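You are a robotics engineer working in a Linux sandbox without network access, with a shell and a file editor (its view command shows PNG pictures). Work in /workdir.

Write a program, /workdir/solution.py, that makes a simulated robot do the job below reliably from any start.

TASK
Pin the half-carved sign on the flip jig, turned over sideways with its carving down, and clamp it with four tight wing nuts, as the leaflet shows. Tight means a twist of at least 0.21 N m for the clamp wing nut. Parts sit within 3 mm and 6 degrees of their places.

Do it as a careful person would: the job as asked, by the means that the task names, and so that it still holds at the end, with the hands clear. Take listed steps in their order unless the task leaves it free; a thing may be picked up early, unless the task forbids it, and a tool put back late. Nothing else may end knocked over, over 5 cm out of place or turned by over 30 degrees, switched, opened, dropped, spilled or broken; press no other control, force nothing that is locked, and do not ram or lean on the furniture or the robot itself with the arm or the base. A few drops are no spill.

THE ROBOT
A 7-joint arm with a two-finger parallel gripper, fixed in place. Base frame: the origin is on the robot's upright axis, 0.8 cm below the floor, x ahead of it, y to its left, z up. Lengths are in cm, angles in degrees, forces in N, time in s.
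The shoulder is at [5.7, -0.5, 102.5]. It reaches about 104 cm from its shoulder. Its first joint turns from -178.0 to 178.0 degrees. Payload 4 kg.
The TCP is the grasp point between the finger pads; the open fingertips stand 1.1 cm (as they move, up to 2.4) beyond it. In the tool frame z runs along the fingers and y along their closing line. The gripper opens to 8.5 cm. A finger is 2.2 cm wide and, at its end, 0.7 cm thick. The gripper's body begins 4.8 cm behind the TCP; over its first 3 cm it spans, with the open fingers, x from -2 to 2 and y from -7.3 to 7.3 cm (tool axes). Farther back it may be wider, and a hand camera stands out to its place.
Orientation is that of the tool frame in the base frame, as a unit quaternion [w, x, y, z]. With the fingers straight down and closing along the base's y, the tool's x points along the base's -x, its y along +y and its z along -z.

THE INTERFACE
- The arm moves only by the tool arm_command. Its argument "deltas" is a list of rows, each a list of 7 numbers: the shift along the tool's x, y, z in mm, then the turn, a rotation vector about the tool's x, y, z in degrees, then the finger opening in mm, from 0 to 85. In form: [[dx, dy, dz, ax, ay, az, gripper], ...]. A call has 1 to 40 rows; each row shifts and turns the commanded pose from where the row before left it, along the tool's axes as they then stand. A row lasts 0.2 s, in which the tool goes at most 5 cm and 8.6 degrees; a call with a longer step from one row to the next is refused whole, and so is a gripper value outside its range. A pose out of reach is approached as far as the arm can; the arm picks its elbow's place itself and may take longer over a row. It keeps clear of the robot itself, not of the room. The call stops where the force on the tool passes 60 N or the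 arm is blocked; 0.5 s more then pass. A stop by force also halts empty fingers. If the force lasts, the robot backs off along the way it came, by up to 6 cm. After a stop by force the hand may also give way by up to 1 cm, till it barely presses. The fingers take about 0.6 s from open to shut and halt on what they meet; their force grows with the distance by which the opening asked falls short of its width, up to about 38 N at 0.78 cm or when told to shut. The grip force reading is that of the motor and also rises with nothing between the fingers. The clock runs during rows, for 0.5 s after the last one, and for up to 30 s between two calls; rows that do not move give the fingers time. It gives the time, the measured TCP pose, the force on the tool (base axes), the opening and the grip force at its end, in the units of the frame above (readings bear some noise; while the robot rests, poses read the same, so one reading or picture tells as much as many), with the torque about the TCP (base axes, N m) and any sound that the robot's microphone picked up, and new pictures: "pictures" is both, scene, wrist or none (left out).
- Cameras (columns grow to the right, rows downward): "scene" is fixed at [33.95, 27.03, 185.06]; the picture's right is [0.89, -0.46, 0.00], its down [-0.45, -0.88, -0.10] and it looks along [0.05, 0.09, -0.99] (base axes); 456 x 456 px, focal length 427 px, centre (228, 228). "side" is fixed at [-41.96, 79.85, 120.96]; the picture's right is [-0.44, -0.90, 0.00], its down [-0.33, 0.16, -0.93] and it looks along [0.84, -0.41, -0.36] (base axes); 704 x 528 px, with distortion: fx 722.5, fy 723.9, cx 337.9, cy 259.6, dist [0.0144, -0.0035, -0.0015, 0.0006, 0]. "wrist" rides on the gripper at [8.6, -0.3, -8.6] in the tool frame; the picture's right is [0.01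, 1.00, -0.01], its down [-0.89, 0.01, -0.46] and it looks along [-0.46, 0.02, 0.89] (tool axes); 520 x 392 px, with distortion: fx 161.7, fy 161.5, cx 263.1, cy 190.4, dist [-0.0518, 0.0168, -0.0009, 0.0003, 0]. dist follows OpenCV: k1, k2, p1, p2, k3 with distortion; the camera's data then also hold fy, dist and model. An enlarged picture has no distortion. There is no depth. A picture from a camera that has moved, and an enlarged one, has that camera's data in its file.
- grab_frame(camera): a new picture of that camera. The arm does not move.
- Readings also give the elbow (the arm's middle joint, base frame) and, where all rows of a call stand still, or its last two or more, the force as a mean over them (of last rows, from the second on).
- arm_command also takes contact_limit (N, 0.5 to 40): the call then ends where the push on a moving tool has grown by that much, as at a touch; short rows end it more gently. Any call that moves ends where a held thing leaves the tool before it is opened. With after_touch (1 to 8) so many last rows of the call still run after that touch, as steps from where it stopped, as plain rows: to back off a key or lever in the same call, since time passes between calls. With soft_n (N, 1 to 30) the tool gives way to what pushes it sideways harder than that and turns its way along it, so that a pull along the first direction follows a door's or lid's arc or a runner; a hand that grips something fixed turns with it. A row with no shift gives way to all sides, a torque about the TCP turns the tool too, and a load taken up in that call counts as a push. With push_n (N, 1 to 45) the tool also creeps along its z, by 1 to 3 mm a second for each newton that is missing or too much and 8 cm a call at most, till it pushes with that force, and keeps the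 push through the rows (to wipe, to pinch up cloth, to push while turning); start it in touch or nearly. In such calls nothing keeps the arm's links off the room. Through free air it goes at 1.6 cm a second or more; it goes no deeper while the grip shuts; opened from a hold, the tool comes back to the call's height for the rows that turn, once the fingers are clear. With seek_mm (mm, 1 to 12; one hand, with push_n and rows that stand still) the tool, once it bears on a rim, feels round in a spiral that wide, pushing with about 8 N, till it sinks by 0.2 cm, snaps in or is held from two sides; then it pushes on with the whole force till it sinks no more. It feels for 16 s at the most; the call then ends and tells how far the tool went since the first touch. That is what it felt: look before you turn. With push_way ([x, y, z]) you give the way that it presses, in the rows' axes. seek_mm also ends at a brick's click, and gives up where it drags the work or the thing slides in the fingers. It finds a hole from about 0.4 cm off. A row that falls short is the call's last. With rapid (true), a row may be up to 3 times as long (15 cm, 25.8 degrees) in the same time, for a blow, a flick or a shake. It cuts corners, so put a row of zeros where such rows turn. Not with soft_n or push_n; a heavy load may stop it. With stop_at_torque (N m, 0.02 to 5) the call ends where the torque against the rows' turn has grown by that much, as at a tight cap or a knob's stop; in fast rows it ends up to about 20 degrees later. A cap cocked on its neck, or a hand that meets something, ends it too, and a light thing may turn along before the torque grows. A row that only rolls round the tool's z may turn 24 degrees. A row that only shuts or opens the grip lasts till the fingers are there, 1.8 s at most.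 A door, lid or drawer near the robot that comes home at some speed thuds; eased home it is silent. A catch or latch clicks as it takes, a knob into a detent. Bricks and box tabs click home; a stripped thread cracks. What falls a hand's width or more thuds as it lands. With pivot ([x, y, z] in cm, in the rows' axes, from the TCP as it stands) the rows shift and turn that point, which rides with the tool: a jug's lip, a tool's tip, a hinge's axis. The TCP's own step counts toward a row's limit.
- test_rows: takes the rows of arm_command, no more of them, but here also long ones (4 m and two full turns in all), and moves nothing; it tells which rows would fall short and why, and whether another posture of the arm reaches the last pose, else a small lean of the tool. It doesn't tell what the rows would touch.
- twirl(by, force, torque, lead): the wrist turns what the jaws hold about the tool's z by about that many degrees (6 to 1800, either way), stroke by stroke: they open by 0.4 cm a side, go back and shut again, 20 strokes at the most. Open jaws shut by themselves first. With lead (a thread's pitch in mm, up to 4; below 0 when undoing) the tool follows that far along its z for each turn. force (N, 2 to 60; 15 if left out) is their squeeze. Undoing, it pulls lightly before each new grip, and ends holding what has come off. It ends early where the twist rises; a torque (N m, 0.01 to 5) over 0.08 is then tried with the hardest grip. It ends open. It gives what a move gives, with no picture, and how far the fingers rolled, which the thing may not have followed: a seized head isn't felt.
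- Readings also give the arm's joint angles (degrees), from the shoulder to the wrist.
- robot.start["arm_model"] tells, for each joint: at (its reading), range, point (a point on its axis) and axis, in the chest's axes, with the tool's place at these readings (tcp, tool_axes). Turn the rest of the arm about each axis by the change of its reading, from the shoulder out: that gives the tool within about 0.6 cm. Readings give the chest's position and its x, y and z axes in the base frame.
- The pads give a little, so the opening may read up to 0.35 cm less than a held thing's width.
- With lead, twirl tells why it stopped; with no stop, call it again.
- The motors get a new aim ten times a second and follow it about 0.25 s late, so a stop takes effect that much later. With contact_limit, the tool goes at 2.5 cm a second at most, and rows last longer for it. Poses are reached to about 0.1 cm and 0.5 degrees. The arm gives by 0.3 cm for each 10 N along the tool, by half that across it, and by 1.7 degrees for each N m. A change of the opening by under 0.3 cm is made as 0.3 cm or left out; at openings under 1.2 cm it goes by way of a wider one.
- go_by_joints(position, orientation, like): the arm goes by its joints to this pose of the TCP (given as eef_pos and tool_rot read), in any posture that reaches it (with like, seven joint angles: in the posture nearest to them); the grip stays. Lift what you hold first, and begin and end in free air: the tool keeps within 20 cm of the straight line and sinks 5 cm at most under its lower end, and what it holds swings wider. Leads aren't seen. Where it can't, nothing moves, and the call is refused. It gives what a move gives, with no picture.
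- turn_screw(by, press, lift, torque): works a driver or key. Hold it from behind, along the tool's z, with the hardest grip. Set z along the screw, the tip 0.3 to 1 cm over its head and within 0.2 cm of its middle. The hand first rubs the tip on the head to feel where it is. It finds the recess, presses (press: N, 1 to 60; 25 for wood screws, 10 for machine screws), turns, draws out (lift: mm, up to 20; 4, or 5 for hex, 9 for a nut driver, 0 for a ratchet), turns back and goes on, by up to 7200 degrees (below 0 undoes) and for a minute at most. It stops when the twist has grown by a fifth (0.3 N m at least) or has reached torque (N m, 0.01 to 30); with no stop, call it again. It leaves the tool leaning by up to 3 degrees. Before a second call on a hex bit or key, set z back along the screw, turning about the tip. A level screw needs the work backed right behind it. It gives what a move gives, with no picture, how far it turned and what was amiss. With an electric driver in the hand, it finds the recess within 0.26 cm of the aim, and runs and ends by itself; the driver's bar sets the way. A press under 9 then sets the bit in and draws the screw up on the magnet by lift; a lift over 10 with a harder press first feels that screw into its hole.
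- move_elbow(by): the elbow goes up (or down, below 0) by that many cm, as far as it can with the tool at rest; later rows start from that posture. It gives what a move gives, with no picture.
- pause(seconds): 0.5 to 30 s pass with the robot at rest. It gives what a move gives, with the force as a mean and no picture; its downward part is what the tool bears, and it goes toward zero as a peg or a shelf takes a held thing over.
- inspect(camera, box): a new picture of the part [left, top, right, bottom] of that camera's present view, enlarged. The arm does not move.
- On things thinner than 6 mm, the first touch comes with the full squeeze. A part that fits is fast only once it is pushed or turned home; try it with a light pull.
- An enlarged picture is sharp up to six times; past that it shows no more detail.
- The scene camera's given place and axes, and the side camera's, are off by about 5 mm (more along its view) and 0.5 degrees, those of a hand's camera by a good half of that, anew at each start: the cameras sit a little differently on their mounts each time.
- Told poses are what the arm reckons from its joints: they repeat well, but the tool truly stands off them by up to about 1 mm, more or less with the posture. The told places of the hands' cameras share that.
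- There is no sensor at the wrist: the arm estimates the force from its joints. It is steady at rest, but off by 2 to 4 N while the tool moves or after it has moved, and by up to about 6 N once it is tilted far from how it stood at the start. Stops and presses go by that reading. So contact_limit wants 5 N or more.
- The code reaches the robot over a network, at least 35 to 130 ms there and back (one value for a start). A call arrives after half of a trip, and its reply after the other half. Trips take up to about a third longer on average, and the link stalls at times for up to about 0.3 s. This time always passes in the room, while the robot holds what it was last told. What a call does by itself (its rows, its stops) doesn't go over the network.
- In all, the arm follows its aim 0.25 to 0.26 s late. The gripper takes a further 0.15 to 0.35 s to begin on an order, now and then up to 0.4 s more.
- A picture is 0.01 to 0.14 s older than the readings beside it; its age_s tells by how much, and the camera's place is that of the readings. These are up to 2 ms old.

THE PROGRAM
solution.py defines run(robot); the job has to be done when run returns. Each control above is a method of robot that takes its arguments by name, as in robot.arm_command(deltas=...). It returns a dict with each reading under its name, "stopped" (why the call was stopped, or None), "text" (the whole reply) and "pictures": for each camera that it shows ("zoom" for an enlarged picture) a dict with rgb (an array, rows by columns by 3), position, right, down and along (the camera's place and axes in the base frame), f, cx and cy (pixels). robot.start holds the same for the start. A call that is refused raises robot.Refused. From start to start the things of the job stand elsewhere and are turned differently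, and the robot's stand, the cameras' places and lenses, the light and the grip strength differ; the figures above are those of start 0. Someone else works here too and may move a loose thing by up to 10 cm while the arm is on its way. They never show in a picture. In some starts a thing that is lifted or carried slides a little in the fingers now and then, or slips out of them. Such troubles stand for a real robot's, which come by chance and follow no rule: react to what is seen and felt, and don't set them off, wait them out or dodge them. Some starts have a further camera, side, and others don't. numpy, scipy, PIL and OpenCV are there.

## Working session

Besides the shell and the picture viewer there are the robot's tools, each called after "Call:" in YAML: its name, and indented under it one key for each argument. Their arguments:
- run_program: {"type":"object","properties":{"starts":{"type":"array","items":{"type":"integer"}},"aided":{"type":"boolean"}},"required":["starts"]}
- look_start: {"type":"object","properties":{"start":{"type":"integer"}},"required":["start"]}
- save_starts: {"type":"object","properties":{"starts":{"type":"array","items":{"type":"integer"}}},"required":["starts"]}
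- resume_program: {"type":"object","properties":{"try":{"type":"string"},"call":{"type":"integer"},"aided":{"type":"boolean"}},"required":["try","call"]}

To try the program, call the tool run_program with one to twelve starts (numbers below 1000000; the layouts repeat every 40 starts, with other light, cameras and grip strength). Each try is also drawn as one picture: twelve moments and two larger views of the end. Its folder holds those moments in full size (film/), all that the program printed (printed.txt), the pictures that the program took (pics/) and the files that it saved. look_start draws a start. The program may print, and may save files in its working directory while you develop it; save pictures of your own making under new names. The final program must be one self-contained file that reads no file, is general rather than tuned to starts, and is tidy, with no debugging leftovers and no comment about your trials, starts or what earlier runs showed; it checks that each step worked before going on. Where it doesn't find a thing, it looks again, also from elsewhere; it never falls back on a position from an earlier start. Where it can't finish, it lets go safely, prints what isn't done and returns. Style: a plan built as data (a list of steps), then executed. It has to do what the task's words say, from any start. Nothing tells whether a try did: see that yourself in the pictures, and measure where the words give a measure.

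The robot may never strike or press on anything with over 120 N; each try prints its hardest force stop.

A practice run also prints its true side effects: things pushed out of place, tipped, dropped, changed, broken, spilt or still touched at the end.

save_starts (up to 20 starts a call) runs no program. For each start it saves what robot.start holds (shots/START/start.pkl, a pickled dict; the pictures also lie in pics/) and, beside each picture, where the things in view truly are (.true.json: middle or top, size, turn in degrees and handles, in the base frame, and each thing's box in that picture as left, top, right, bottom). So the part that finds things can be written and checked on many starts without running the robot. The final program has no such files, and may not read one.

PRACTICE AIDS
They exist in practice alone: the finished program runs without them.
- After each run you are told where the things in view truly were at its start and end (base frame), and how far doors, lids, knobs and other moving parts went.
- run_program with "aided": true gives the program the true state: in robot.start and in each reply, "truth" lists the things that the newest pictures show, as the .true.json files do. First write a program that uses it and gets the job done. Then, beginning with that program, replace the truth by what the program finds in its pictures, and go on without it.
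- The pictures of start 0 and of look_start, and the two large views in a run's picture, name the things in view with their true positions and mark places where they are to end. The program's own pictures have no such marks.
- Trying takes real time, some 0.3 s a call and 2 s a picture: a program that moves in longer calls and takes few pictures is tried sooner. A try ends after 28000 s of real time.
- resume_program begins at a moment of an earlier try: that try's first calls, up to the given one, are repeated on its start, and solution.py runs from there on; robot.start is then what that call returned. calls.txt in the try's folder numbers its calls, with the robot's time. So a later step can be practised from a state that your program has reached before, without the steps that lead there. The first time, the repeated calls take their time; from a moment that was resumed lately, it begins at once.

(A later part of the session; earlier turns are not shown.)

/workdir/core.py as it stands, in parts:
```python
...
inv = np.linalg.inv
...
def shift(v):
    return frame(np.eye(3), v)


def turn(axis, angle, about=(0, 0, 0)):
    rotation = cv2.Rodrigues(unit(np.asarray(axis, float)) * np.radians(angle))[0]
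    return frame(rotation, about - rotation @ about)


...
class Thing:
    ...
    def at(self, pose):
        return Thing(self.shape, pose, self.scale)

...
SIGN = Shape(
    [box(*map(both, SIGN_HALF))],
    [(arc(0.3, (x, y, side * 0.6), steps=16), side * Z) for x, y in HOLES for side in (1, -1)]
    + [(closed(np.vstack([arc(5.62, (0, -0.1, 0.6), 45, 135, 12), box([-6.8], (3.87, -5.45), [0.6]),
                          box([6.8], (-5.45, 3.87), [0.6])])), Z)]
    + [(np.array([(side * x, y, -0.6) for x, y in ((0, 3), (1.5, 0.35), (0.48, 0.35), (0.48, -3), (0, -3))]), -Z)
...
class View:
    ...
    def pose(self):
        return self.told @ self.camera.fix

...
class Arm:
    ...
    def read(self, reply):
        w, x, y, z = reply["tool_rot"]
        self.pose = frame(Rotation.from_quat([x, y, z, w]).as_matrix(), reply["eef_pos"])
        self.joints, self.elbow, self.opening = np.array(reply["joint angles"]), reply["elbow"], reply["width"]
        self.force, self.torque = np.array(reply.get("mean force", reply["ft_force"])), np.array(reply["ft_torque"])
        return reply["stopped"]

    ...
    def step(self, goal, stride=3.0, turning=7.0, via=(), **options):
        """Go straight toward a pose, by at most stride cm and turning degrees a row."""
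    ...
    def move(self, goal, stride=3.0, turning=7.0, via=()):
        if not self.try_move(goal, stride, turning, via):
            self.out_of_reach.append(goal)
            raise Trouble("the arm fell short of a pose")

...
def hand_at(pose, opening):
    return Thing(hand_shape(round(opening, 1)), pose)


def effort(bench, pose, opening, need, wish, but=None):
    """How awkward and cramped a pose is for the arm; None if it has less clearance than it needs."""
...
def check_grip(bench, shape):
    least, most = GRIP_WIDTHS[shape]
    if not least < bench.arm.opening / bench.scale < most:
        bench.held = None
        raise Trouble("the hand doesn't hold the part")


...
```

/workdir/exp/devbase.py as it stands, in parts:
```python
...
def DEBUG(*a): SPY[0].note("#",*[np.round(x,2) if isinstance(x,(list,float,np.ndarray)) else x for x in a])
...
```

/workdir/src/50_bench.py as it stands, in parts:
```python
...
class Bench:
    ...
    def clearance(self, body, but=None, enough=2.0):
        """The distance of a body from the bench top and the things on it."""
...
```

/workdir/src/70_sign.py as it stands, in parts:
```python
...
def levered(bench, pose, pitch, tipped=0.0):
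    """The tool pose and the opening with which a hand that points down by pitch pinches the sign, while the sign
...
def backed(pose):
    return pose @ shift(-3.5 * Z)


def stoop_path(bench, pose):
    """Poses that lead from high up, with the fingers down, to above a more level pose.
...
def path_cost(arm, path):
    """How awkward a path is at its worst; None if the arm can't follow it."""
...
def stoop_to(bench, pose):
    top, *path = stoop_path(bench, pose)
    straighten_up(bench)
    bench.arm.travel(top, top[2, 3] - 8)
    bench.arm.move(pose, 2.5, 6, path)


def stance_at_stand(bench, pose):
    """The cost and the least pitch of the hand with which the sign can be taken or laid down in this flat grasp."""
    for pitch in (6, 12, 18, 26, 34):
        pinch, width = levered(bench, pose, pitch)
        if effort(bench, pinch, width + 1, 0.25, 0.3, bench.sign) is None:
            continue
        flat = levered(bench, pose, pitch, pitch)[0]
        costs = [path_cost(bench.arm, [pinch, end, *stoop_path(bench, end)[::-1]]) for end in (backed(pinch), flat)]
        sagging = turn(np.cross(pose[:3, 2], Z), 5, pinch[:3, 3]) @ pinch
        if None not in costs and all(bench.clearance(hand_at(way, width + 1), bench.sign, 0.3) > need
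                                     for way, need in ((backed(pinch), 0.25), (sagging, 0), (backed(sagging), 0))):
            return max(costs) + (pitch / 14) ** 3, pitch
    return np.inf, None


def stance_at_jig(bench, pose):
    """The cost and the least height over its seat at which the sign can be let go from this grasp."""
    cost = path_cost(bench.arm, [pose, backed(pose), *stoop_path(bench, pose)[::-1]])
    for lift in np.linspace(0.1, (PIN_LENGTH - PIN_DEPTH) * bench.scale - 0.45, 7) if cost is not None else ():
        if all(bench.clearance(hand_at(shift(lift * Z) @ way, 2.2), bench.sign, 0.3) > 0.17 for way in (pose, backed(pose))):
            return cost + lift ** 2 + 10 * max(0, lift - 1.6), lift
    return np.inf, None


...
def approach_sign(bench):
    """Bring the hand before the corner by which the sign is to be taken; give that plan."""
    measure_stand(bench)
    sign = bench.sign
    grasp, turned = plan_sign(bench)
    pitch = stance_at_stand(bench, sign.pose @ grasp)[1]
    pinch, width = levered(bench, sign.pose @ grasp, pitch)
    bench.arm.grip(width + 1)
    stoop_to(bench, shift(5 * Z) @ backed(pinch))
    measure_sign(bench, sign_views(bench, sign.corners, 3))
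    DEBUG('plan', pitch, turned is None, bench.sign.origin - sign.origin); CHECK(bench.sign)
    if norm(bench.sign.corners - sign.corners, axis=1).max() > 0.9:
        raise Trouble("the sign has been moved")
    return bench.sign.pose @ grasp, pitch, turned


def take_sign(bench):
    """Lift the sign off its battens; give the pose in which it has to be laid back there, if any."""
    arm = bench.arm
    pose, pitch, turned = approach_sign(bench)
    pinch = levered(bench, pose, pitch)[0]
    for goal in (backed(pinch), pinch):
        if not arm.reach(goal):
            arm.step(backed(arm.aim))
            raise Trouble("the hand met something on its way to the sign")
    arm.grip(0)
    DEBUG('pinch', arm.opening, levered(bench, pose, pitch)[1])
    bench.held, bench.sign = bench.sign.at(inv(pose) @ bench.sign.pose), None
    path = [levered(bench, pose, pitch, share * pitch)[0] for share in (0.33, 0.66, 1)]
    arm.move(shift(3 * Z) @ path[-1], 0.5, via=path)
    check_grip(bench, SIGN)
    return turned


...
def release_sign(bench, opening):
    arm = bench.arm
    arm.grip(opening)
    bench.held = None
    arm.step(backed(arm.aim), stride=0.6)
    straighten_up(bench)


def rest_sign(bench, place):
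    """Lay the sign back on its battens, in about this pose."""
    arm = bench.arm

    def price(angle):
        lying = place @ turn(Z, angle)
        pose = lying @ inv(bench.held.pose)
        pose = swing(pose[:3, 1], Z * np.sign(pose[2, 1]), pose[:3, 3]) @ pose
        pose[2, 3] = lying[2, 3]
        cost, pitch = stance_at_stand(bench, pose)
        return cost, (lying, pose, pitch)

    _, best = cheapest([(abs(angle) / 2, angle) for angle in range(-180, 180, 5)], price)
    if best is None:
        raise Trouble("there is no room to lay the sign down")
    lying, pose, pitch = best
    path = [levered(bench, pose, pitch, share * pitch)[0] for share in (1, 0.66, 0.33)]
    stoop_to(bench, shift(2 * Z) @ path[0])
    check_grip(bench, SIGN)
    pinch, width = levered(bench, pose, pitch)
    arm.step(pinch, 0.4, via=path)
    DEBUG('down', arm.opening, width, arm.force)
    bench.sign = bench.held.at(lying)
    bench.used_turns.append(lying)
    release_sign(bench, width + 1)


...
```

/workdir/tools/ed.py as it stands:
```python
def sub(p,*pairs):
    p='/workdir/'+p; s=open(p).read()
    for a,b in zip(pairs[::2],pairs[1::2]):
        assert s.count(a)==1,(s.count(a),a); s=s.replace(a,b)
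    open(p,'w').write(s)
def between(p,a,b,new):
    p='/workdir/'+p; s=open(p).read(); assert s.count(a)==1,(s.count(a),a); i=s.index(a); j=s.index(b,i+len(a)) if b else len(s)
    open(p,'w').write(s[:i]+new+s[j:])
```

```bash
cd /workdir && cat src/50_bench.py && cat tools/ed.py && cat /tmp/q9.py && cat build.py
```

```text
# ---------------------------------------------------------------- finding things

SURE = {JIG: 0.6, BOARD: 0.55, SIGN: 0.6, LEAFLET: 0.45, CLAMP: 0.6, NUT: 0.45, PIN: 0.45}

COUNT = {PIN: len(HOLES), CLAMP: len(STUDS), NUT: len(STUDS)}

USUAL_LIES = {
    CLAMP: [turn(Z, yaw) for yaw in range(0, 360, 8)],
    NUT: [turn(Z, yaw) for yaw in range(0, 180, 15)],
    PIN: []}
ODD_LIES = {
    CLAMP: [turn(Z, yaw) @ turn(X, pitch) @ turn(Y, roll) for yaw in range(0, 360, 8) for pitch, roll in
            ((0, 90), (0, -90), (0, 180), (22, 0), (-22, 0), (0, 40), (0, -40), (0, 135), (0, -135))],
    NUT: [turn(Z, yaw) @ turn(X, tilt) @ turn(Z, spin) for spin in range(0, 180, 30)
          for tilt in (30, 60, 85, 120, 152, 180) for yaw in range(0, 360 if tilt < 180 else 30, 15)],
    PIN: [turn(Z, yaw) @ turn(X, 90) for yaw in range(0, 180, 6)]}


class Bench:
    """What is known of the things on the bench.

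    Loose parts lie about, fitted ones are on the jig, and the held one has its pose in the tool frame.
    """

    def __init__(self, arm):
        self.arm = arm
        self.level, self.scale = arm.foot, None
        self.jig = self.board = self.leaflet = self.sign = self.stand = self.held = self.first_view = None
        self.loose, self.fitted = [], {}
        self.refuted, self.used_spots, self.used_turns = [], [], []

    @property
    def safe_height(self):
        return self.level + 16.5

    def things(self, but=None):
        known = [self.jig, self.board, self.leaflet, self.stand, self.sign, *self.loose, *self.fitted.values()]
        return [thing for thing in known if thing and thing is not but]

    def assembly(self, without=()):
        """The jig with the sign and the clamps that are on it, as one thing."""
        things = [thing for thing in (self.jig, *self.fitted.values())
                  if thing.shape in (JIG, SIGN, CLAMP) and thing not in without]
        solids = [self.jig.to_own(thing.to_base(solid)) for thing in things for solid in thing.shape.solids]
        return Thing(Shape(solids, step=0.5) if len(things) > 1 else JIG, self.jig.pose, self.scale)

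    def move_jig(self, seen):
        """Take the jig, with all that is on it, to stand where it was seen."""
        change = standing([*seen.origin[:2], self.jig.origin[2]], heading(seen.pose[:3, 0])) @ inv(self.jig.pose)
        for thing in (self.jig, *self.fitted.values()):
            thing.pose = change @ thing.pose

    def carriers(self):
        return [thing for thing in self.things() if thing.shape in (JIG, BOARD, SIGN)]

    def ground(self, spot):
        """The height of what a part would lie on at this spot."""
        column = np.array([(*spot[:2], self.level + z) for z in np.arange(0, 8, 0.04)])
        return max(column[carrier.distance(column) < 0.02, 2].max(initial=self.level) for carrier in self.carriers())

    def settled(self, part, view):
        """The part, shifted along the line of sight to each height at which it could be lying."""
        grounds = {self.ground(part.middle + 3 * toward(angle)) for angle in range(0, 360, 90)} | {self.level}
        lowest = part.corners[:, 2].min()
        foot = part.corners[part.corners[:, 2] < lowest + 0.2].mean(axis=0)
        for ground in grounds:
            way = view.at_height(part.middle, ground + part.middle[2] - lowest) - part.middle
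            if any(self.ground(foot + way + 0.4 * toward(angle)) == ground for angle in range(0, 360, 90)):
                yield part.at(shift(way) @ part.pose)

    def clearance(self, body, but=None, enough=2.0):
        """The distance of a body from the bench top and the things on it."""
        points = body.to_base(np.vstack([body.shape.points, body.shape.corners]))
        least = min(enough, points[:, 2].min() - self.level)
        for thing in self.things(but):
            near = points[norm(points - thing.middle, axis=1) < thing.radius + enough + 2]
            if len(near) and least > -0.5:
                corners = thing.corners
                least = min(least, thing.distance(near).min(), body.distance(corners[::len(corners) // 30 + 1]).min())
        return least

    def charts(self):
        """Charts of the bench: by the scene camera with the arm aside, then by the hand camera."""
        arm = self.arm
        for camera, azimuth, radius in ((arm.scene, -55, 31), (arm.wrist, 10, 52), (arm.wrist, 40, 50),
                                        (arm.wrist, 70, 52)):
            place = np.array([*(arm.shoulder + radius * toward(azimuth))[:2], self.level + 28])
            arm.travel(hand_down(place, azimuth), place[2] - 2)
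            view = arm.look(camera, place - 28 * Z, 500)
            middle = view.at_height(view.eye + view.pose[:3, 2], self.level)
            yield Chart(view, middle, 80 if camera is arm.scene else 45, 0.4)

    def search(self, name, finder, *arguments):
        for chart in self.charts():
            found = finder(chart, *arguments)
            if found:
                return found
        self.refuted = []
        raise Trouble(f"{name} is not to be seen")

    def find_wooden(self, chart, shape, heights, known, attitudes=(np.eye(4),)):
        """A wooden thing, wherever the chart shows warm colours apart from the known things."""
        view, clear = chart.view, chart.clear_of(known)
        scales, size = ([self.scale], 0.0) if self.scale else ([0.94, 1.0, 1.06], 0.03)
        warmth = np.maximum(chart.tone[..., 0] - chart.tone[..., 2] + 0.5, 0) * clear
        guesses = [Thing(shape, standing(view.at_height(spot, self.level + height), yaw) @ attitude, scale)
                   for spot in islice(chart.peaks(warmth, 4, 12), 5) for yaw in range(0, 180, 5)
                   for height, scale, attitude in product(heights, scales, attitudes)]
        room = slack(1, 0.3 if shape is SIGN else 0, 0, 3, size)
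        found = [fit(guess, [view], room, 0.6) for guess in chart.search(guesses, 8, 10)
                 if all(norm((guess.origin - other.middle)[:2]) > 12 for other in known)]
        if not found:
            return None
        rough = best_of(found)
        close = self.arm.look(view.camera, rough.corners, 2)
        ways = [fit_around(rough.at(rough.pose @ turn(Z, yaw) @ attitude), [close], room, 1)
                for yaw in (0, 90, 180, 270) for attitude in attitudes]
        best = best_of(ways)
        if shape is SIGN:
            best = max(ways, key=lambda sign: rate(sign, [close], SIGN.drawn))
        if shape is JIG:
            best = max((best, best.at(best.pose @ turn(Z, 180))), key=lambda jig: redness(close, jig.to_base(ARROWS)))
        return best if rate(best, [close]) > SURE[shape] else None

    def find_again(self, chart, thing):
        """A large thing that may have been shifted since it was last seen."""
        room = slack(1, 0, 0, 3)
        guesses = [thing.at(thing.pose @ turn(Z, yaw)) for yaw in range(-60, 61, 4)]
        rough = best_of(fit(guess, [chart.view], room, 0.6) for guess in [thing, *chart.search(guesses, 13, 6)])
        found = fit_around(rough, [self.arm.look(chart.view.camera, rough.corners, 2)], room, 1)
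        return found if found.score > SURE[BOARD] else None

    def find_leaflet(self, chart):
        """The leaflet on its easel, by its busy print and its outline."""
        green = chart.tone[..., 1]
        print_work = np.abs(green - cv2.GaussianBlur(green, (0, 0), 2)) * chart.clear_of([self.jig])
        spots = [chart.view.at_height(spot, self.level + LEAFLET.middle[2])
                 for spot in islice(chart.peaks(print_work, 8, 20), 3)]
        guesses = [Thing(LEAFLET, standing(spot, heading(spot) - 90 + yaw) @ shift(-LEAFLET.middle))
                   for spot in spots for yaw in range(-45, 46, 3)]
        best = best_of(fit(guess, [chart.view], slack(1, 1, 0, 3), 0.6) for guess in chart.search(guesses, 14, 6))
        return best if best.score > SURE[LEAFLET] else None

    def calibrate(self):
        """Measure the jig's size and height and the true poses of both cameras, all against each other."""
        arm, wrist, jig, rough = self.arm, self.arm.wrist, self.jig, self.jig.pose
        from_above = arm.look(arm.scene, jig.corners, 2)
        azimuth = heading(jig.origin - arm.shoulder)
        arm.grip(5.0)
        sightings = []
        for roll, out, aside, up in ((0, -2, 0, 17), (-80, 2, 3, 10), (0, 3, 0, 9), (80, -7, -3, 10)):
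            place = jig.origin + out * toward(azimuth) + aside * toward(azimuth + 90) + up * Z
            arm.travel(arm.drawn_in(hand_down(place, azimuth + roll)), place[2])
            view = arm.look(wrist, jig.to_base(box(both(7), both(12), (0, 3))), 1)
            if not sightings:
                guesses = [jig.at(shift(up * Z) @ jig.pose) for up in np.arange(-2.4, 2.5, 0.6)]
                jig = best_of(fit_around(guess, [view], slack(1, 2, 0, 2), 1)
                              for guess in [jig, *Chart(view, jig.origin, 32, 0.25).search(guesses, 7, 3)])
            sightings.append((jig, view))
            if roll == 0:
                pads = Thing(pads_shape(arm.asked_opening + 0.025), arm.pose)
                of_pads = arm.look(wrist, pads.corners, 0.7)
                of_pads.screens = []

        def glance(offset):
            wrist.fix = shift(offset)
            return -of_pads.support(pads, 0.08)[0]

        def try_fix(offset):
            wrist.fix = shift(offset)
            adjust([(pads, of_pads)], {wrist: wrist.doubt}, 0.1)
            return rate(pads, [of_pads]), wrist.fix

        offsets = sorted(product(np.linspace(-1, 1, 11), np.linspace(-1, 1, 21), np.linspace(-2.25, 2.25, 19)), key=glance)
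        wrist.fix = max(map(try_fix, offsets[:80]), key=lambda result: result[0])[1]
        views = [view for _, view in sightings]
        room = slack(1, 1, 0.1, 2, 0.03)
        jig = fit_around(jig, views, room, 1)
        for reach in (0.4, 0.2):
            adjust([(jig, view) for view in views] + [(pads, of_pads)], {jig: room, wrist: wrist.doubt}, reach)
        if min(rate(pads, [of_pads]), *(rate(jig, [view]) for view in views)) < SURE[JIG]:
            raise Trouble("the hand camera's pictures of the jig don't agree")
        self.jig, self.scale = jig.at(swing(jig.pose[:3, 2], Z, jig.origin) @ jig.pose), jig.scale
        self.level = jig.origin[2] - JIG_HEIGHT * jig.scale
        seen = best_of(fit_around(self.jig.at(pose), [from_above], slack(2, 2, 0.3, 2), 3) for pose in (jig.pose, rough))
        arm.scene.fix = inv(from_above.told) @ self.jig.pose @ inv(seen.pose) @ from_above.pose

    def recognise(self, views, spot, shapes, span):
        """The small part that shows at a spot, however it lies."""
        first = views[0]
        chart = Chart(first, spot, span + 6, 0.1)
        sight = spot + np.outer(np.linspace(-4, 4, 25), unit(first.eye - spot))
        room = slack(0.5, 0.5 if len(views) > 1 else 0.03, 8, 10)
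        upright = Thing(PIN, shift(spot - PIN.middle), self.scale)
        found = [fit_standing(pin, views, 0.9) for pin in self.settled(upright, first) if PIN in shapes]
        for lies, keep in ((USUAL_LIES, 4), (ODD_LIES, 18)):
            for shape in shapes:
                guesses = [Thing(shape, shift(spot) @ attitude @ shift(-shape.middle), self.scale)
                           for attitude in lies[shape]]
                found += [(fit_around if shape is PIN else fit)(part, views, room, 0.25)
                          for guess in chart.search(guesses, span, keep)
                          if guess.distance(sight).min() < 0.6 for part in self.settled(guess, first)]
            found = [part for part in found if part.score > SURE[part.shape] and has_ends(part, views)]
            if any(map(plain, found)):
                break
        return best_of(found) if found else None

    def in_reach(self, chart):
        """The cells of a chart in which loose parts are looked for."""
        way = chart.points - self.arm.shoulder
        known = [thing for thing in self.things() if thing.shape in (LEAFLET, *COUNT)]
        known += [Thing(PIN, self.jig.place((*stud, STUD_HEIGHT - PIN_LENGTH)), self.scale) for stud in STUDS]
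        return (np.abs(norm(way[..., :2], axis=2) - 64) < 34) & (way[..., 1] > -0.45 * way[..., 0]) & chart.clear_of(known)

    def bright_spots(self, chart):
        """The spots that are brighter than the bench top or the wood round them."""
        bright, within = chart.tone.min(axis=2), self.in_reach(chart)
        bare = within & chart.clear_of(self.things())
        nearest = np.argsort((norm(chart.points - self.board.origin, axis=2) + 1000 * ~bare).ravel())[:5000]
        bare &= np.abs(bright - np.median(bright.ravel()[nearest])) < 0.3
        total, weight = (cv2.GaussianBlur(layer.astype(np.float32), (0, 0), 15) for layer in (bright * bare, bare))
        ground = (total + 1e-4) / (weight + 1e-5)
        for wood in (self.board, self.jig, self.stand):
            face = cv2.erode((chart.shown & ~chart.clear_of([wood])).astype(np.uint8), np.ones((7, 7))) > 0
            if face.any():
                ground[face] = np.percentile(bright[face], 65) + 0.1
        return islice(chart.peaks(np.clip(bright - ground, 0, 0.5) * within, 0.8, 2, 0.03), 40)

    def odd_spots(self, chart):
        """The small spots that stand out from what is round them, above all those that didn't at first."""
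        odd = norm(chart.tone - cv2.medianBlur(np.uint8(45 * chart.tone + 0.5), 15) / 45, axis=2)
        if self.first_view and chart.view.camera is self.arm.scene:
            change = chart.tone - Chart(self.first_view, chart.middle, (chart.count + 0.5) * chart.cell, chart.cell).tone
            odd = np.clip(norm(change - cv2.blur(change, (15, 15)), axis=2), odd / 10, odd)
        return islice(chart.peaks(np.minimum(odd, 0.4) * self.in_reach(chart), 0.5, 1.3, 0.015), 40)

    def trust(self, part):
        """A part's score, lessened where as good a sighting has come to nothing before."""
        return part.score - 0.2 * sum(norm((part.middle - other.middle)[:2]) < 2.5 and part.score < other.score + 0.12
                                      for other in self.refuted)

    def find_parts(self, chart, spots, shapes):
        """The parts of these shapes, not known yet, that lie at these spots."""
        known, parts = [thing for thing in self.things() if thing.shape in COUNT], []
        for spot in spots:
            spot = chart.view.at_height(spot, self.ground(spot) + (0.3 if PIN in shapes else 1))
            certain = [part.shape for part in known] + [part.shape for part in parts if plain(part) or part.shape is PIN]
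            missing = [shape for shape in shapes if certain.count(shape) < COUNT[shape]]
            if missing and all(part.distance(spot[None])[0] > 0.7 for part in parts):
                part = self.recognise([self.arm.look(chart.view.camera, spot, 6.5, self.things())], spot, missing, 3)
                if part and self.trust(part) > SURE[part.shape] and is_apart(part, known + parts):
                    parts.append(part)
        return parts

    def find_standing_pins(self, chart):
        """The pins that stand in the holes of the clamp board."""
        pins = []
        for (x, y), end in product(BOARD_HOLES, (1, -1)):
            pin = Thing(PIN, self.board.place((x, end * y, -BOARD_HOLE_DEPTH)), self.scale)
            pins.append(fit_standing(pin, [self.arm.look(chart.view.camera, pin.middle, 3, self.things())], 0.6))
        return [pin for pin in pins if self.trust(pin) > SURE[PIN]]

    def find_loose(self, chart, wanted):
        """Take stock of the loose parts anew; give those of the wanted shape."""
        def lacks(shape):
            return sum(thing.shape is shape for thing in self.things()) < COUNT[shape]

        def add(parts):
            for part in sorted(parts, key=self.trust, reverse=True):
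                if lacks(part.shape) and is_apart(part, self.loose):
                    self.loose.append(part)

        if chart.view.camera is self.arm.scene:
            self.loose = []
        add(self.find_parts(chart, self.bright_spots(chart), (CLAMP, NUT)))
        pins = self.find_standing_pins(chart) if lacks(PIN) else []
        add(filter(plain, pins))
        for shape in filter(lacks, COUNT):
            add(pins + self.find_parts(chart, self.odd_spots(chart), [shape]))
        self.first_view = self.first_view or chart.view
        DEBUG('found'); CHECK(*self.loose); checkpoint(self, 'found')
        return [part for part in self.loose if part.shape is wanted]


def plain(thing):
    """Whether a thing shows so well that no other reading of the pictures need be tried."""
    return thing.score > SURE[thing.shape] + 0.15


def fit_standing(pin, views, span):
    """A standing pin, fitted to the views. It is rated above all by its top, as its shaft mirrors the ground."""
    def rated(offset):
        found = fit(pin.at(shift(offset) @ pin.pose), views, slack(0.5, 0, 1), 0.2)
        top = found.to_base(PIN_LENGTH * Z)
        is_hole = all(np.median(view.colours(arc(1, top))) - np.median(view.colours(arc(0.1, top))) > 0.8 for view in views)
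        found.score = 0.0 if is_hole else (found.score + 2 * rate(found, views, PIN.points[:, 2] > PIN_LENGTH - 0.01)) / 3
        return found

    steps = np.arange(-span, span + 0.1, 0.3)
    return best_of(map(rated, box(steps, steps, [0])))


def is_apart(part, others):
    """Whether a part, seen from above, has its middle off the others."""
    spots = [np.array([[*part.middle[:2], other.middle[2]]]) for other in others]
    return all(norm(spot - other.middle) > 1.5 and other.distance(spot)[0] > 0 for spot, other in zip(spots, others))


def has_ends(part, views):
    """Whether what was taken for a pin or nut on its side ends where it should, unlike the long edge of something else."""
    axis = part.pose[:3, 2]
    slide, share = ((PIN_LENGTH + 0.3) * axis, 0.5) if part.shape is PIN else (0.6 * unit(np.cross(axis, Z)), 0.68)
    return part.shape is CLAMP or abs(axis[2]) > 0.7 or all(
        rate(part.at(shift(way * slide) @ part.pose), views) < share * part.score for way in both(part.scale))


def redness(view, points):
    colours = view.colours(points)
    return (colours[:, 0] - 2 * colours[:, 1] + colours[:, 2]).max()


def survey(bench):
    """Find the jig, measure the cameras on it, and find the boards beside it."""
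    bench.jig = bench.search("the jig", bench.find_wooden, JIG, [JIG_HEIGHT], [])
    bench.calibrate()
    bench.board = bench.search("the clamp board", bench.find_wooden, BOARD, [BOARD_HEIGHT * bench.scale], [bench.jig])
    bench.leaflet = bench.search("the leaflet", bench.find_leaflet)
    find_sign(bench)


def find_sign(bench):
    bench.sign = bench.search("the sign", bench.find_wooden, SIGN, [STAND_HEIGHT + SIGN_HALF[2]],
                              [bench.jig, bench.board, bench.leaflet], (np.eye(4), turn(Y, 180)))
    x, y, _ = bench.sign.origin
    bench.stand = Thing(stand_shape(STAND_HEIGHT), standing((x, y, bench.level), heading(bench.leaflet.pose[:3, 0])))


def survey_again(bench):
    """Find the large things anew, and forget where the loose parts were."""
    bench.loose = []
    bench.move_jig(bench.search("the jig", bench.find_again, bench.assembly()))
    bench.board = bench.search("the clamp board", bench.find_again, bench.board)
    if SIGN not in bench.fitted:
        find_sign(bench)


def sub(p,*pairs):
    p='/workdir/'+p; s=open(p).read()
    for a,b in zip(pairs[::2],pairs[1::2]):
        assert s.count(a)==1,(s.count(a),a); s=s.replace(a,b)
    open(p,'w').write(s)
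def between(p,a,b,new):
    p='/workdir/'+p; s=open(p).read(); assert s.count(a)==1,(s.count(a),a); i=s.index(a); j=s.index(b,i+len(a)) if b else len(s)
    open(p,'w').write(s[:i]+new+s[j:])
exec(open('/workdir/tools/lab.py').read())
from multiprocessing import Pool
def job(name):
    n=[int(l[1:l.index(']')]) for l in open(f'runs/{name}/log.txt') if '# STATE stand' in l][0]
    R=Run(name,n); b=R.b; out=[]; rng=np.random.default_rng(1); st=b.stand.pose
    globals()['DEBUG']=lambda *a: out.append(f"k{a[1]}/{5+10*(a[1]%9)} {a[2]:.1f}+{a[3]:.1f} {a[4]}")
    for _ in range(9):
        t=time.time(); g,turned=plan_sign(b); out[-1]+=f" p{stance_at_stand(b,b.sign.pose@g)[1]} t{time.time()-t:.0f}"
        if turned is None: break
        b.used_turns.append(turned); b.sign=b.sign.at(shift([*rng.normal(0,.4,2),0])@turned@turn(Z,rng.normal(0,1.5))); b.stand.pose=shift([*rng.normal(0,.25,2),0])@st
    return name+' '+' | '.join(out)
with Pool(2) as p:
    for s in p.map(job,[f'035_start{k}' for k in range(20,30)],1): print(s)
import glob,sys
sys.path.append('/workdir/tools')
src=''.join(open(f).read() for f in sorted(glob.glob('/workdir/src/*.py')))
open('/workdir/core.py','w').write(src)
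extra=''
for f in sys.argv[1:]:
    if ':' in f:
        from rec import records
        run,n=f.split(':'); extra+='STATE='+repr([r[3][1] for r in records(run) if r[1]=='tag' and r[3][0]=='state' and r[0]<=int(n)][-1])+'\n'
    else: extra+=open(f).read()+'\n'
open('/workdir/solution.py','w').write(src.rstrip('\n')+'\n'+('\n\n'+extra if extra else ''))
```

```bash
cd /workdir && cp src/70_sign.py /tmp/70_sign.bak && cat > /tmp/e1.py <<'EOF'
exec(open('/workdir/tools/ed.py').read())
between('src/70_sign.py','def stance_at_stand(bench, pose):','def stance_at_jig','''def lever_path(bench, pose, pitch, tipped):
    """Poses that lead from the pinch on the lying sign to the flat grasp of the tipped one."""
    return [levered(bench, pose, pitch + share * (tipped - pitch), share * tipped)[0] for share in np.linspace(0, 1, 4)]


def stance_at_stand(bench, pose):
    """The cost of taking the sign or laying it down in this flat grasp, with the least pitch of the hand
    and the least tip of the sign that it takes. A steeply tipped sign would shove its stand away."""
    def is_clear(way, need=0.25):
        return bench.clearance(hand_at(way, width + 1), bench.sign, 0.3) > need

    for pitch in (6, 12, 18, 26, 34):
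        pinch, width = levered(bench, pose, pitch)
        if effort(bench, pinch, width + 1, 0.25, 0.3, bench.sign) is None:
            continue
        coming = path_cost(bench.arm, [pinch, backed(pinch), *stoop_path(bench, backed(pinch))[::-1]])
        sagging = turn(np.cross(pose[:3, 2], Z), 5, pinch[:3, 3]) @ pinch
        if coming is None or not (is_clear(backed(pinch)) and is_clear(sagging, 0) and is_clear(backed(sagging), 0)):
            continue
        for tipped in (*range(14, pitch, 4), pitch):
            path = lever_path(bench, pose, pitch, tipped)
            going = path_cost(bench.arm, path + stoop_path(bench, path[-1])[::-1])
            if going is not None and (tipped == pitch or all(map(is_clear, path[1:]))):
                return max(coming, going) + (pitch / 18) ** 3 + (tipped / 17) ** 3, pitch, tipped
    return np.inf, None, None


''')
sub('src/70_sign.py',
'''    pitch = stance_at_stand(bench, sign.pose @ grasp)[1]
''','''    _, pitch, tipped = stance_at_stand(bench, sign.pose @ grasp)
''',
'''    return bench.sign.pose @ grasp, pitch, turned
''','''    return grasp, lever_path(bench, bench.sign.pose @ grasp, pitch, tipped), turned
''',
'''    pose, pitch, turned = approach_sign(bench)
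    pinch = levered(bench, pose, pitch)[0]
''','''    grasp, (pinch, *path), turned = approach_sign(bench)
''',
'''    DEBUG('pinch', arm.opening, levered(bench, pose, pitch)[1])
    bench.held, bench.sign = bench.sign.at(inv(pose) @ bench.sign.pose), None
    path = [levered(bench, pose, pitch, share * pitch)[0] for share in (0.33, 0.66, 1)]
    arm.move(shift(3 * Z) @ path[-1], 0.5, via=path)
''','''    DEBUG('pinch', arm.opening)
    bench.held, bench.sign = bench.sign.at(inv(grasp)), None
    arm.move(shift(3 * Z) @ path[-1], 0.5, 2, path)
''',
"DEBUG('plan', pitch, turned","DEBUG('plan', pitch, tipped, turned",
'''        cost, pitch = stance_at_stand(bench, pose)
        return cost, (lying, pose, pitch)
''','''        cost, pitch, tipped = stance_at_stand(bench, pose)
        return cost, (lying, pose, pitch, tipped)
''',
'''    lying, pose, pitch = best
    path = [levered(bench, pose, pitch, share * pitch)[0] for share in (1, 0.66, 0.33)]
    stoop_to(bench, shift(2 * Z) @ path[0])
    check_grip(bench, SIGN)
    pinch, width = levered(bench, pose, pitch)
    arm.step(pinch, 0.4, via=path)
    DEBUG('down', arm.opening, width, arm.force)
''','''    lying, pose, pitch, tipped = best
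    *path, pinch = lever_path(bench, pose, pitch, tipped)[::-1]
    stoop_to(bench, shift(2 * Z) @ path[0])
    check_grip(bench, SIGN)
    arm.step(pinch, 0.4, 2, path)
    DEBUG('down', pitch, tipped, arm.opening, arm.force)
''',
"release_sign(bench, width + 1)","release_sign(bench, levered(bench, pose, pitch)[1] + 1)",
'''    """Bring the hand before the corner by which the sign is to be taken; give that plan."""''',
'''    """Bring the hand before the sign; give the grasp, the path that lifts it, and where to lay it back, if at all."""''')
EOF
python3 /tmp/e1.py && python3 build.py exp/devbase.py && sed -i 's/p{stance_at_stand(b,b.sign.pose@g)\[1\]}/p{stance_at_stand(b,b.sign.pose@g)[1:]}/' /tmp/q9.py && time python3 /tmp/q9.py
```

```text
035_start20 k22/45 5.5+53.0 315 p(18, 14) t16 | k31/45 12.4+21.9 120 p(34, 22) t16 | k32/55 7.8+3.6 345 p(34, 14) t16
035_start21 k40/45 2.8+18.6 300 p(12, 12) t12 | k61/75 3.2+9.0 315 p(18, 14) t12 | k58/45 1.1+0.9 345 p(12, 12) t11
035_start22 k36/5 6.0+32.8 330 p(18, 14) t21 | k59/55 11.9+7.6 240 p(34, 18) t21
035_start23 k57/35 2.6+16.1 315 p(6, 6) t16 | k31/45 4.1+2.8 15 p(26, 14) t15
035_start24 k63/5 7.6+48.7 330 p(34, 14) t20 | k29/25 7.9+25.5 315 p(34, 14) t20 | k31/45 7.6+4.5 345 p(34, 14) t19
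035_start25 k43/75 1.1+19.8 330 p(12, 12) t13 | k60/65 1.5+10.3 315 p(12, 12) t13 | k57/35 1.0+3.3 345 p(12, 12) t12
035_start26 k45/5 7.8+26.7 345 p(34, 14) t21 | k3/35 5.7+7.5 345 p(18, 14) t23
035_start27 k67/45 5.6+17.5 255 p(26, 14) t18 | k34/75 4.0+2.4 15 p(26, 14) t18
035_start28 k43/75 13.7+24.8 45 p(34, 26) t17 | k41/55 9.0+2.2 15 p(26, 22) t16
035_start29 k70/75 8.8+12.4 195 p(34, 18) t14 | k58/45 1.2+0.8 345 p(12, 12) t14
real	3m21.404s
user	6m32.039s
sys	0m0.397s
```

```bash
cd /workdir && cat src/60_parts.py
```

```text
# ---------------------------------------------------------------- handling small parts

Hold = namedtuple("Hold", "closing point depth spare width penalty")
Hold.__doc__ = """A way to hold a part: the closing line, the point between the pads, how far the fingertips
pass that point, how much of that depth can be spared, the width, and how much worse than the best it is."""

GRIP_WIDTHS = {PIN: (0.3, 4.2), CLAMP: (1.6, 7.0), NUT: (0.8, 3.2), SIGN: (0.6, 1.5)}


def cheapest(options, price):
    """The best of the options, which are (known cost, item) pairs, as such a pair.
    price(item) gives an item's further cost and its final form, or None if it won't do."""
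    best = np.inf, None
    for cost, item in sorted(options, key=lambda option: option[0]):
        if cost >= best[0]:
            break
        priced = price(item)
        if priced and cost + priced[0] < best[0]:
            best = cost + priced[0], priced[1]
    return best


def hand_at(pose, opening):
    return Thing(hand_shape(round(opening, 1)), pose)


def effort(bench, pose, opening, need, wish, but=None):
    """How awkward and cramped a pose is for the arm; None if it has less clearance than it needs."""
    posture = bench.arm.posture(pose)
    if posture is None:
        return None
    room = bench.clearance(hand_at(pose, opening), but, wish)
    return posture[1] + 3 * (wish - room) / wish if room >= need else None


def go(bench, goal):
    """Go to a pose over the things on the bench, and round the leaflet."""
    arm, height = bench.arm, bench.safe_height

    def free(a, b):
        steps = int(max(norm(b[:3, 3] - a[:3, 3]) / 2, norm(turn_vector(a, b)) / 15)) + 2
        return all(bench.clearance(hand_at(between(a, b, k / steps), arm.opening)) > 1 for k in range(1, steps))

    if not bench.held and arm.miss(goal) < 12 and arm.can_slide_to(goal) and free(arm.pose, goal):
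        return arm.move(goal)
    arm.rise(height)
    above = arm.raised(goal, height)
    if not free(arm.pose, above):
        for pose in (arm.pose, above):
            line = (pose[:3, 3] - arm.shoulder) * (1, 1, 0)
            arm.swing_to(shift(-max(norm(line) - 55, 0) * unit(line) + 3 * Z) @ pose)
    arm.travel(goal, height)


def view_from(bench, point, sides, margin, out=0.0, but=None):
    """A close picture of a point by the hand camera, from about one of these sides."""
    arm = bench.arm

    def price(option):
        side, up = option
        pose = arm.leaned(hand_down(point + up * Z + out * toward(side), side), point, 0.5)
        cost = effort(bench, pose, arm.asked_opening, 1.0, 1.5)
        return cost is not None and (cost + norm(turn_vector(arm.pose, pose)) / 180, pose)

    _, pose = cheapest([(abs(off) / 15 + up / 4, (side + off, up))
                        for side, off, up in product(sides, (0, 25, -25, 50, -50, 90, -90), (7.5, 11, 15))], price)
    if pose is None:
        raise Trouble("there is no room for a close look")
    go(bench, pose)
    return arm.look(arm.wrist, point, margin, bench.things(but))


def toe_known(clamp, views):
    """The clamp with its long toe where the views show it; None if they don't tell."""
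    points, tangents = CLAMP.points, CLAMP.tangents
    steps = (points[:, 2] < CLAMP_STEP - 0.02) & (np.abs(tangents[:, 1]) < 0.5)
    ways = [fit(clamp.at(clamp.pose @ turn(Z, yaw)), views, slack(0.1, 0.1, 1, 1), 0.08) for yaw in (0, 180)]
    first, second = (rate(way, views, steps) for way in ways)
    return ways[int(second > first)] if abs(first - second) > 0.1 else None


def examine(bench, part):
    """Measure a loose part in close pictures from two sides."""
    bench.arm.grip(max(bench.arm.asked_opening, 7.0 if part.shape is CLAMP else 4.0))
    lengthwise = heading(part.pose[:3, 1])
    views = [view_from(bench, part.middle, (side, side + 180), part.radius + 1, out, part)
             for side, out in ((lengthwise + 90, 4), (lengthwise, 0))]
    room = slack(0.5, 0.5, 4, 6)

    def shows(found):
        return found.score > SURE[part.shape] and min(rate(found, [view]) for view in views) > SURE[part.shape] - 0.12

    found = fit_around(part, views, room, 0.6)
    if not (shows(found) if part.shape is PIN else plain(found)):
        sight = unit(bench.arm.scene.lens["position"] - part.middle)
        others = [part.at(shift(way * sight) @ part.pose) for way in (-1.8, -1.2, -0.6, 0.6, 1.2, 1.8)]
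        others += [bench.recognise(order, part.middle, [part.shape], 2) for order in (views, views[::-1])]
        found = best_of([found] + [fit_around(other, views, room, 0.6) for other in others if other])
    DEBUG('examined', [rate(found, [view]) for view in views]); CHECK(found); checkpoint(bench, 'examined')
    if not (shows(found) and has_ends(found, views)):
        raise Trouble("a part is not where it was seen")
    if part.shape is PIN and found.tilt > 45:
        found = min((found, found.at(found.pose @ turn(X, 180, PIN.middle * found.scale))),
                    key=lambda pin: plan_grasp(bench, pin)[0])
    if part.shape is CLAMP:
        found = toe_known(found, views) or toe_known(found, [
            view_from(bench, found.middle, [heading(found.middle - views[0].eye)], part.radius, 6, part), *views])
        if not found:
            raise Trouble("the pictures don't show which toe of a clamp is the long one")
    bench.loose[bench.loose.index(part)] = found
    return found


def holds(part):
    """The ways in which a loose part can be held."""
    x, y, z = part.pose[:3, :3].T
    size, hinge = part.scale, unit(np.cross(z, Z))
    level_lines = [toward(angle) for angle in range(0, 180, 15)]
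    if part.shape is PIN and part.tilt < 30:
        return [Hold(line, part.to_base(2.9 * Z), 1.15 * size, 0.8, 0.6 * size, 0) for line in level_lines]
    if part.shape is PIN:
        return [Hold(hinge, part.to_base(2.6 * Z), 0.3, 1.0, 0.6 * size, 0),
                Hold(z, part.middle, 0.3, 0.3, PIN_LENGTH * size, 10)]
    if part.shape is CLAMP:
        return [Hold(x, part.to_base(1.2 * Z), 0.85, 0.8, 2 * CLAMP_HALF_WIDTH * size, 0),
                Hold(y, part.to_base(1.6 * Z), 1.0, 0.8, 2 * CLAMP_HALF_LENGTH * size, 4),
                Hold(z, part.to_base(1.0 * Z), 0.8, 1.0, CLAMP_HEIGHT * size, 8)]
    if part.tilt < 12:
        return [Hold(x, part.to_base(0.95 * Z), 0.7, 0.3, 2 * NUT_WING * size, 0)] + [
            Hold(line, part.to_base(0.95 * Z), 0.45, 0.2, (1.3 + 1.6 * abs(line @ x)) * size, 12 + 4 * abs(line @ x))
            for line in (y, *level_lines) if abs(line @ x) < 0.9]
    return [Hold(line, part.to_base(height * Z), 0.8, 0.7, 2 * NUT_WING * size, height + 12 * abs(line @ z))
            for line in (hinge, *level_lines) for height in (0.2, 0.85)]


def wedges_nut(nut, pose):
    """Whether the pads would meet the flange of a tipped nut with their rims, and so squeeze it out sideways."""
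    tip = fingertip(2 * NUT_WING)
    x, _, z = apply(inv(pose), nut.origin)
    pads = nut.to_own(apply(pose, box(both(PAD_HALF_WIDTH), [0], (tip - 2.5, tip - 0.3))))
    return nut.tilt > 12 and min(PAD_HALF_WIDTH - abs(x), tip - z) < 0.2 and pads[:, 2].min() < 0.3


def plan_grasp(bench, part):
    """The cost of the best grasp of a loose part, and its tool pose and opening."""
    def pose_for(hold, side, lean):
        across = side * hold.closing
        along = apply(turn(across, lean), unit(across * across[2] - Z))
        return frame(np.column_stack([np.cross(across, along), across, along]),
                     hold.point + (hold.depth - fingertip(hold.width)) * along)

    def price(option):
        hold, pose, gap = option
        opening = min(hold.width + gap, 8.5)
        if bench.arm.posture(pose) is None:
            return None
        lift = 0.0
        while lift <= hold.spare:
            lifted = shift(lift * Z) @ pose
            room = min(bench.clearance(hand_at(lifted, width), part, 0.3) for width in (hold.width, opening))
            if room > 0.12:
                cost = effort(bench, lifted, opening, 0.12, 0.3, part)
                free = all(bench.clearance(hand_at(lifted @ shift(-back * Z), opening), part) > 0.1 for back in (0.7, 1.5, 3))
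                risk = lift / hold.spare + 10 * (part.shape is NUT and wedges_nut(part, lifted))
                return cost is not None and free and (cost + risk, (lifted, opening))
            lift += max(0.17 - room, 0.08)
        return None

    options = []
    asides = 0, *both({PIN: 0.9, CLAMP: 1.2, NUT: 0.7}[part.shape])
    for hold, side, lean in product(holds(part), (1, -1), range(-60, 61, 5)):
        if abs(hold.closing[2]) < 0.75:
            pose = pose_for(hold, side, lean)
            askew = angle_between(pose[:3, 2], -part.pose[:3, 2])
            options += [(hold.penalty + askew / 10 + min(askew, 5) / 3 + 1.3 - gap + 4 * abs(aside),
                         (hold, pose @ shift(aside * X), gap)) for gap, aside in product((1.3, 0.7), asides)]
    return cheapest(options, price)


def check_grip(bench, shape):
    least, most = GRIP_WIDTHS[shape]
    if not least < bench.arm.opening / bench.scale < most:
        bench.held = None
        raise Trouble("the hand doesn't hold the part")


def grasp(bench, part):
    """Close the fingers on a loose part."""
    arm = bench.arm
    _, plan = plan_grasp(bench, part)
    if plan is None:
        raise Trouble("there is no room to grasp a part")
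    pose, opening = plan
    arm.grip(opening)
    go(bench, pose @ shift(-3.5 * Z))
    views = [arm.look(arm.wrist, part.corners, 0.5, bench.things(part))]
    if is_missing(fit(part, views, slack(0.1, 0.05), 0.15), views, 0.3):
        raise Trouble("a part is no longer where it was measured")
    for back in (0.8, 0):
        if arm.feel(pose @ shift(-back * Z)) and arm.miss(pose) > 0.3:
            raise Trouble("the fingers met something on their way to a part")
    if part.shape is PIN and part.tilt > 45:
        arm.press(5)
    arm.grip(0)
    if arm.opening < 0.2:
        bench.refuted.append(part)
    check_grip(bench, part.shape)
    held = part.at(inv(arm.pose) @ part.pose)
    bench.held = held.at(shift(-held.middle[1] * Y) @ held.pose)
    bench.loose.remove(part)


def pick(bench, part):
    arm = bench.arm
    try:
        part = examine(bench, part)
    except Trouble:
        bench.refuted.append(part)
        raise
    grasp(bench, part)
    arm.step(arm.raised(arm.pose, arm.pose[2, 3] + 2.5), stride=0.6)
    check_grip(bench, part.shape)


def lay_down(bench):
    """Set the held part down on a free place of the clamp board."""
    arm, held, board = bench.arm, bench.held, bench.board
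    others = [part.middle for part in bench.loose] + [bench.jig.origin]
    options = []
    for x, y in product(range(-6, 7, 3), range(-9, 10, 3)):
        spot = board.to_base((x, y, 0))
        cost = (max(0, 8 - min(norm(spot - other) for other in others)) + max(0, norm(spot - arm.shoulder) - 70)
                + max(abs(x), abs(y) - 3) / 4 + sum(max(0, 5 - norm(spot - used)) for used in bench.used_spots[-3:]))
        options.append((cost, spot))
    spots = sorted(options, key=lambda option: option[0])[:8]

    def price(option):
        spot, attitude = option
        part = held.at(attitude @ held.pose)
        pose = shift([*(spot - part.middle)[:2], spot[2] - part.corners[:, 2].min()]) @ attitude
        drop = max(0, spot[2] + 0.1 - hand_at(pose, arm.opening).corners[:, 2].min())
        pose = shift(drop * Z) @ pose
        cost = effort(bench, shift(0.4 * Z) @ pose, arm.opening + 1.2, 0.4, 0.5) if drop < 0.6 else None
        if cost is None or bench.clearance(held.at(shift(0.8 * Z) @ pose @ held.pose)) < 0.7:
            return None
        return cost + 3 * drop, pose

    def unhandy(attitude):
        """A pin is best left level and across the arm, any other part upright."""
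        part, outward = held.at(attitude @ held.pose), toward(heading(board.origin - arm.shoulder))
        lie = abs(part.tilt - 90) / 5 + 3 * abs(part.pose[:3, 2] @ outward) if held.shape is PIN else part.tilt / 5
        return lie + angle_between(attitude[:3, 2], -Z) / 30

    attitudes = [hand_down(np.zeros(3), side) @ turn(Y, lean) for side, lean in product(range(0, 360, 20), range(-65, 66, 5))]
    _, pose = cheapest([(cost + unhandy(attitude), (spot, attitude))
                        for (cost, spot), attitude in product(spots, attitudes)], price)
    if pose is None:
        raise Trouble("there is no room to lay a part down")
    go(bench, shift(2 * Z) @ pose)
    check_grip(bench, held.shape)
    arm.feel(shift(-0.05 * Z) @ pose, stride=0.25)
    bench.loose.append(held.at(arm.pose @ held.pose))
    bench.used_spots.append(bench.loose[-1].middle)
    let_go(bench)


def let_go(bench, gap=1.2):
    arm = bench.arm
    arm.grip(arm.opening + gap)
    bench.held = None
    arm.step(arm.drawn_in(arm.pose @ shift(-3.5 * Z)), stride=1.0)


def is_held_well(held):
    """Whether a part is held from above: a clamp by its long sides, a nut by the tips of its wings."""
    return (180 - held.tilt < {PIN: 60, CLAMP: 30, NUT: 3.5}[held.shape]
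            and (held.shape is PIN or abs(held.pose[1, 0]) > 0.98))


def fetch(bench, shape, seats, wound=0):
    """Take up a part so that it can be brought to one of these poses, regrasping it if need be.
    Give the tool pose that brings it there, with the arm's last joint wound to about this angle."""
    arm = bench.arm

    def price(seat):
        pose = seat @ inv(bench.held.pose)
        leaned = arm.leaned(pose, seat[:3, 3])
        lean = angle_between(pose[:3, 2], leaned[:3, 2])
        cost = effort(bench, leaned, arm.opening + 1.2, 0.1, 0.2) if lean < 6.5 else None
        return cost is not None and (cost + lean + abs(arm.posture(leaned)[0][6] - wound) / 30, leaned)

    for _ in range(5):
        parts = [part for part in bench.loose if part.shape is shape] or bench.search("a part", bench.find_loose, shape)
        costs = [plan_grasp(bench, part)[0] - 20 * (bench.jig.distance(part.middle[None])[0] < 3) for part in parts]
        if min(costs) == np.inf:
            parts = [other for other in bench.loose if any(norm(other.middle - part.middle) < 7 for part in parts)]
            costs = [plan_grasp(bench, part)[0] for part in parts]
        pick(bench, parts[np.argmin(costs)])
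        if bench.held.shape is shape and is_held_well(bench.held):
            _, pose = cheapest([(0, seat) for seat in seats], price)
            if pose is not None:
                return pose
        lay_down(bench)
    raise Trouble("a part could not be got into a good grip")


def look_at_held(bench):
    """Measure how the held part lies in the fingers. Of a pin, only its place along the closing line can be told."""
    arm, held = bench.arm, bench.held
    check_grip(bench, held.shape)
    part = held.at(arm.pose @ held.pose)
    view, room = arm.look(arm.wrist, part.corners, 0.6), slack(0.03, 0.03, 0.5, 1)
    if held.shape is PIN:
        found = fit(part, [view], slack((0.03, 0), 0, (0, 0.5), axes=turn(Z, heading(arm.pose[:3, 1]))), 0.15)
        if not plain(found):
            return
    else:
        found = fit(part, [view], room, 0.15)
        sunk = best_of(fit(part.at(shift(-0.15 * k * Z) @ part.pose), [view], room, 0.15) for k in range(1, 7))
        found = sunk if sunk.score > found.score + 0.08 else found
    if found.score < SURE[held.shape]:
        free = slack((0.4, 0.05), 0.4, (2, 10), 3, axes=arm.pose)
        slid = [arm.pose @ shift((x, 0, z)) @ turn(Y, angle, held.middle) @ held.pose
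                for x, z, angle in product((0, -0.4, 0.4), (0, -0.3, 0.4), (0, -15, 15))]
        found = best_of([found] + [fit(held.at(pose), [view], free, 0.25) for pose in slid])
        if found.score < SURE[held.shape] - 0.15:
            raise Trouble("the part doesn't lie in the fingers as it should")
    DEBUG('held', found.score, (found.origin - part.origin) @ arm.pose[:3, :3], found.tilt)
    bench.held = found.at(inv(arm.pose) @ found.pose)


def look_at_jig(bench, point, doubtful=()):
    """The jig as the hand camera shows it round a point. The doubtful things on it don't serve as marks."""
    arm, room = bench.arm, slack(0.3, 0.06, 0.03, 1)
    held = [bench.held.at(arm.pose @ bench.held.pose)] if bench.held else []
    view = arm.look(arm.wrist, point + 2 * arm.pose[:3, 0], 7, [*bench.loose, *held, *doubtful])
    whole = fit_around(bench.assembly(doubtful), [view], room, 0.6)
    if whole.score < SURE[JIG]:
        turned = [whole.at(turn(Z, angle, point) @ bench.jig.pose) for angle in (0, -7, 7, -14)]
        whole = best_of([whole] + [fit_around(guess, [view], slack(1, 0.06, 0.03, 5), 2.4) for guess in turned])
    if whole.score < SURE[JIG] - 0.15:
        raise Trouble("the jig is not where it was")
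    bench.move_jig(whole)
    view.screens += bench.fitted.values()
    jig = fit(bench.jig.at(whole.pose), [view], room / 3, 0.12)
    DEBUG('whole', whole.score, jig.score, jig.to_base(bench.jig.to_own(point)) - point)
    bench.move_jig(jig)
    return jig


def line_up(bench, mouth, yaw=None):
    """Bring the held part by sight to just over a point of the jig. Give the tool pose with the part there."""
    arm = bench.arm
    look_at_held(bench)
    jig = look_at_jig(bench, bench.jig.to_base(mouth))
    part = arm.pose @ bench.held.pose
    attitude = swing(part[:3, 2], Z) @ part if yaw is None else jig.pose @ turn(Z, yaw)
    pose = arm.leaned(frame(attitude[:3, :3], jig.to_base(mouth)) @ inv(bench.held.pose), jig.to_base(mouth))
    arm.step(shift(0.9 * Z) @ pose, 0.5, 3.0)
    arm.settle(shift(0.25 * Z) @ pose, [bench.held.origin])
    return pose
```

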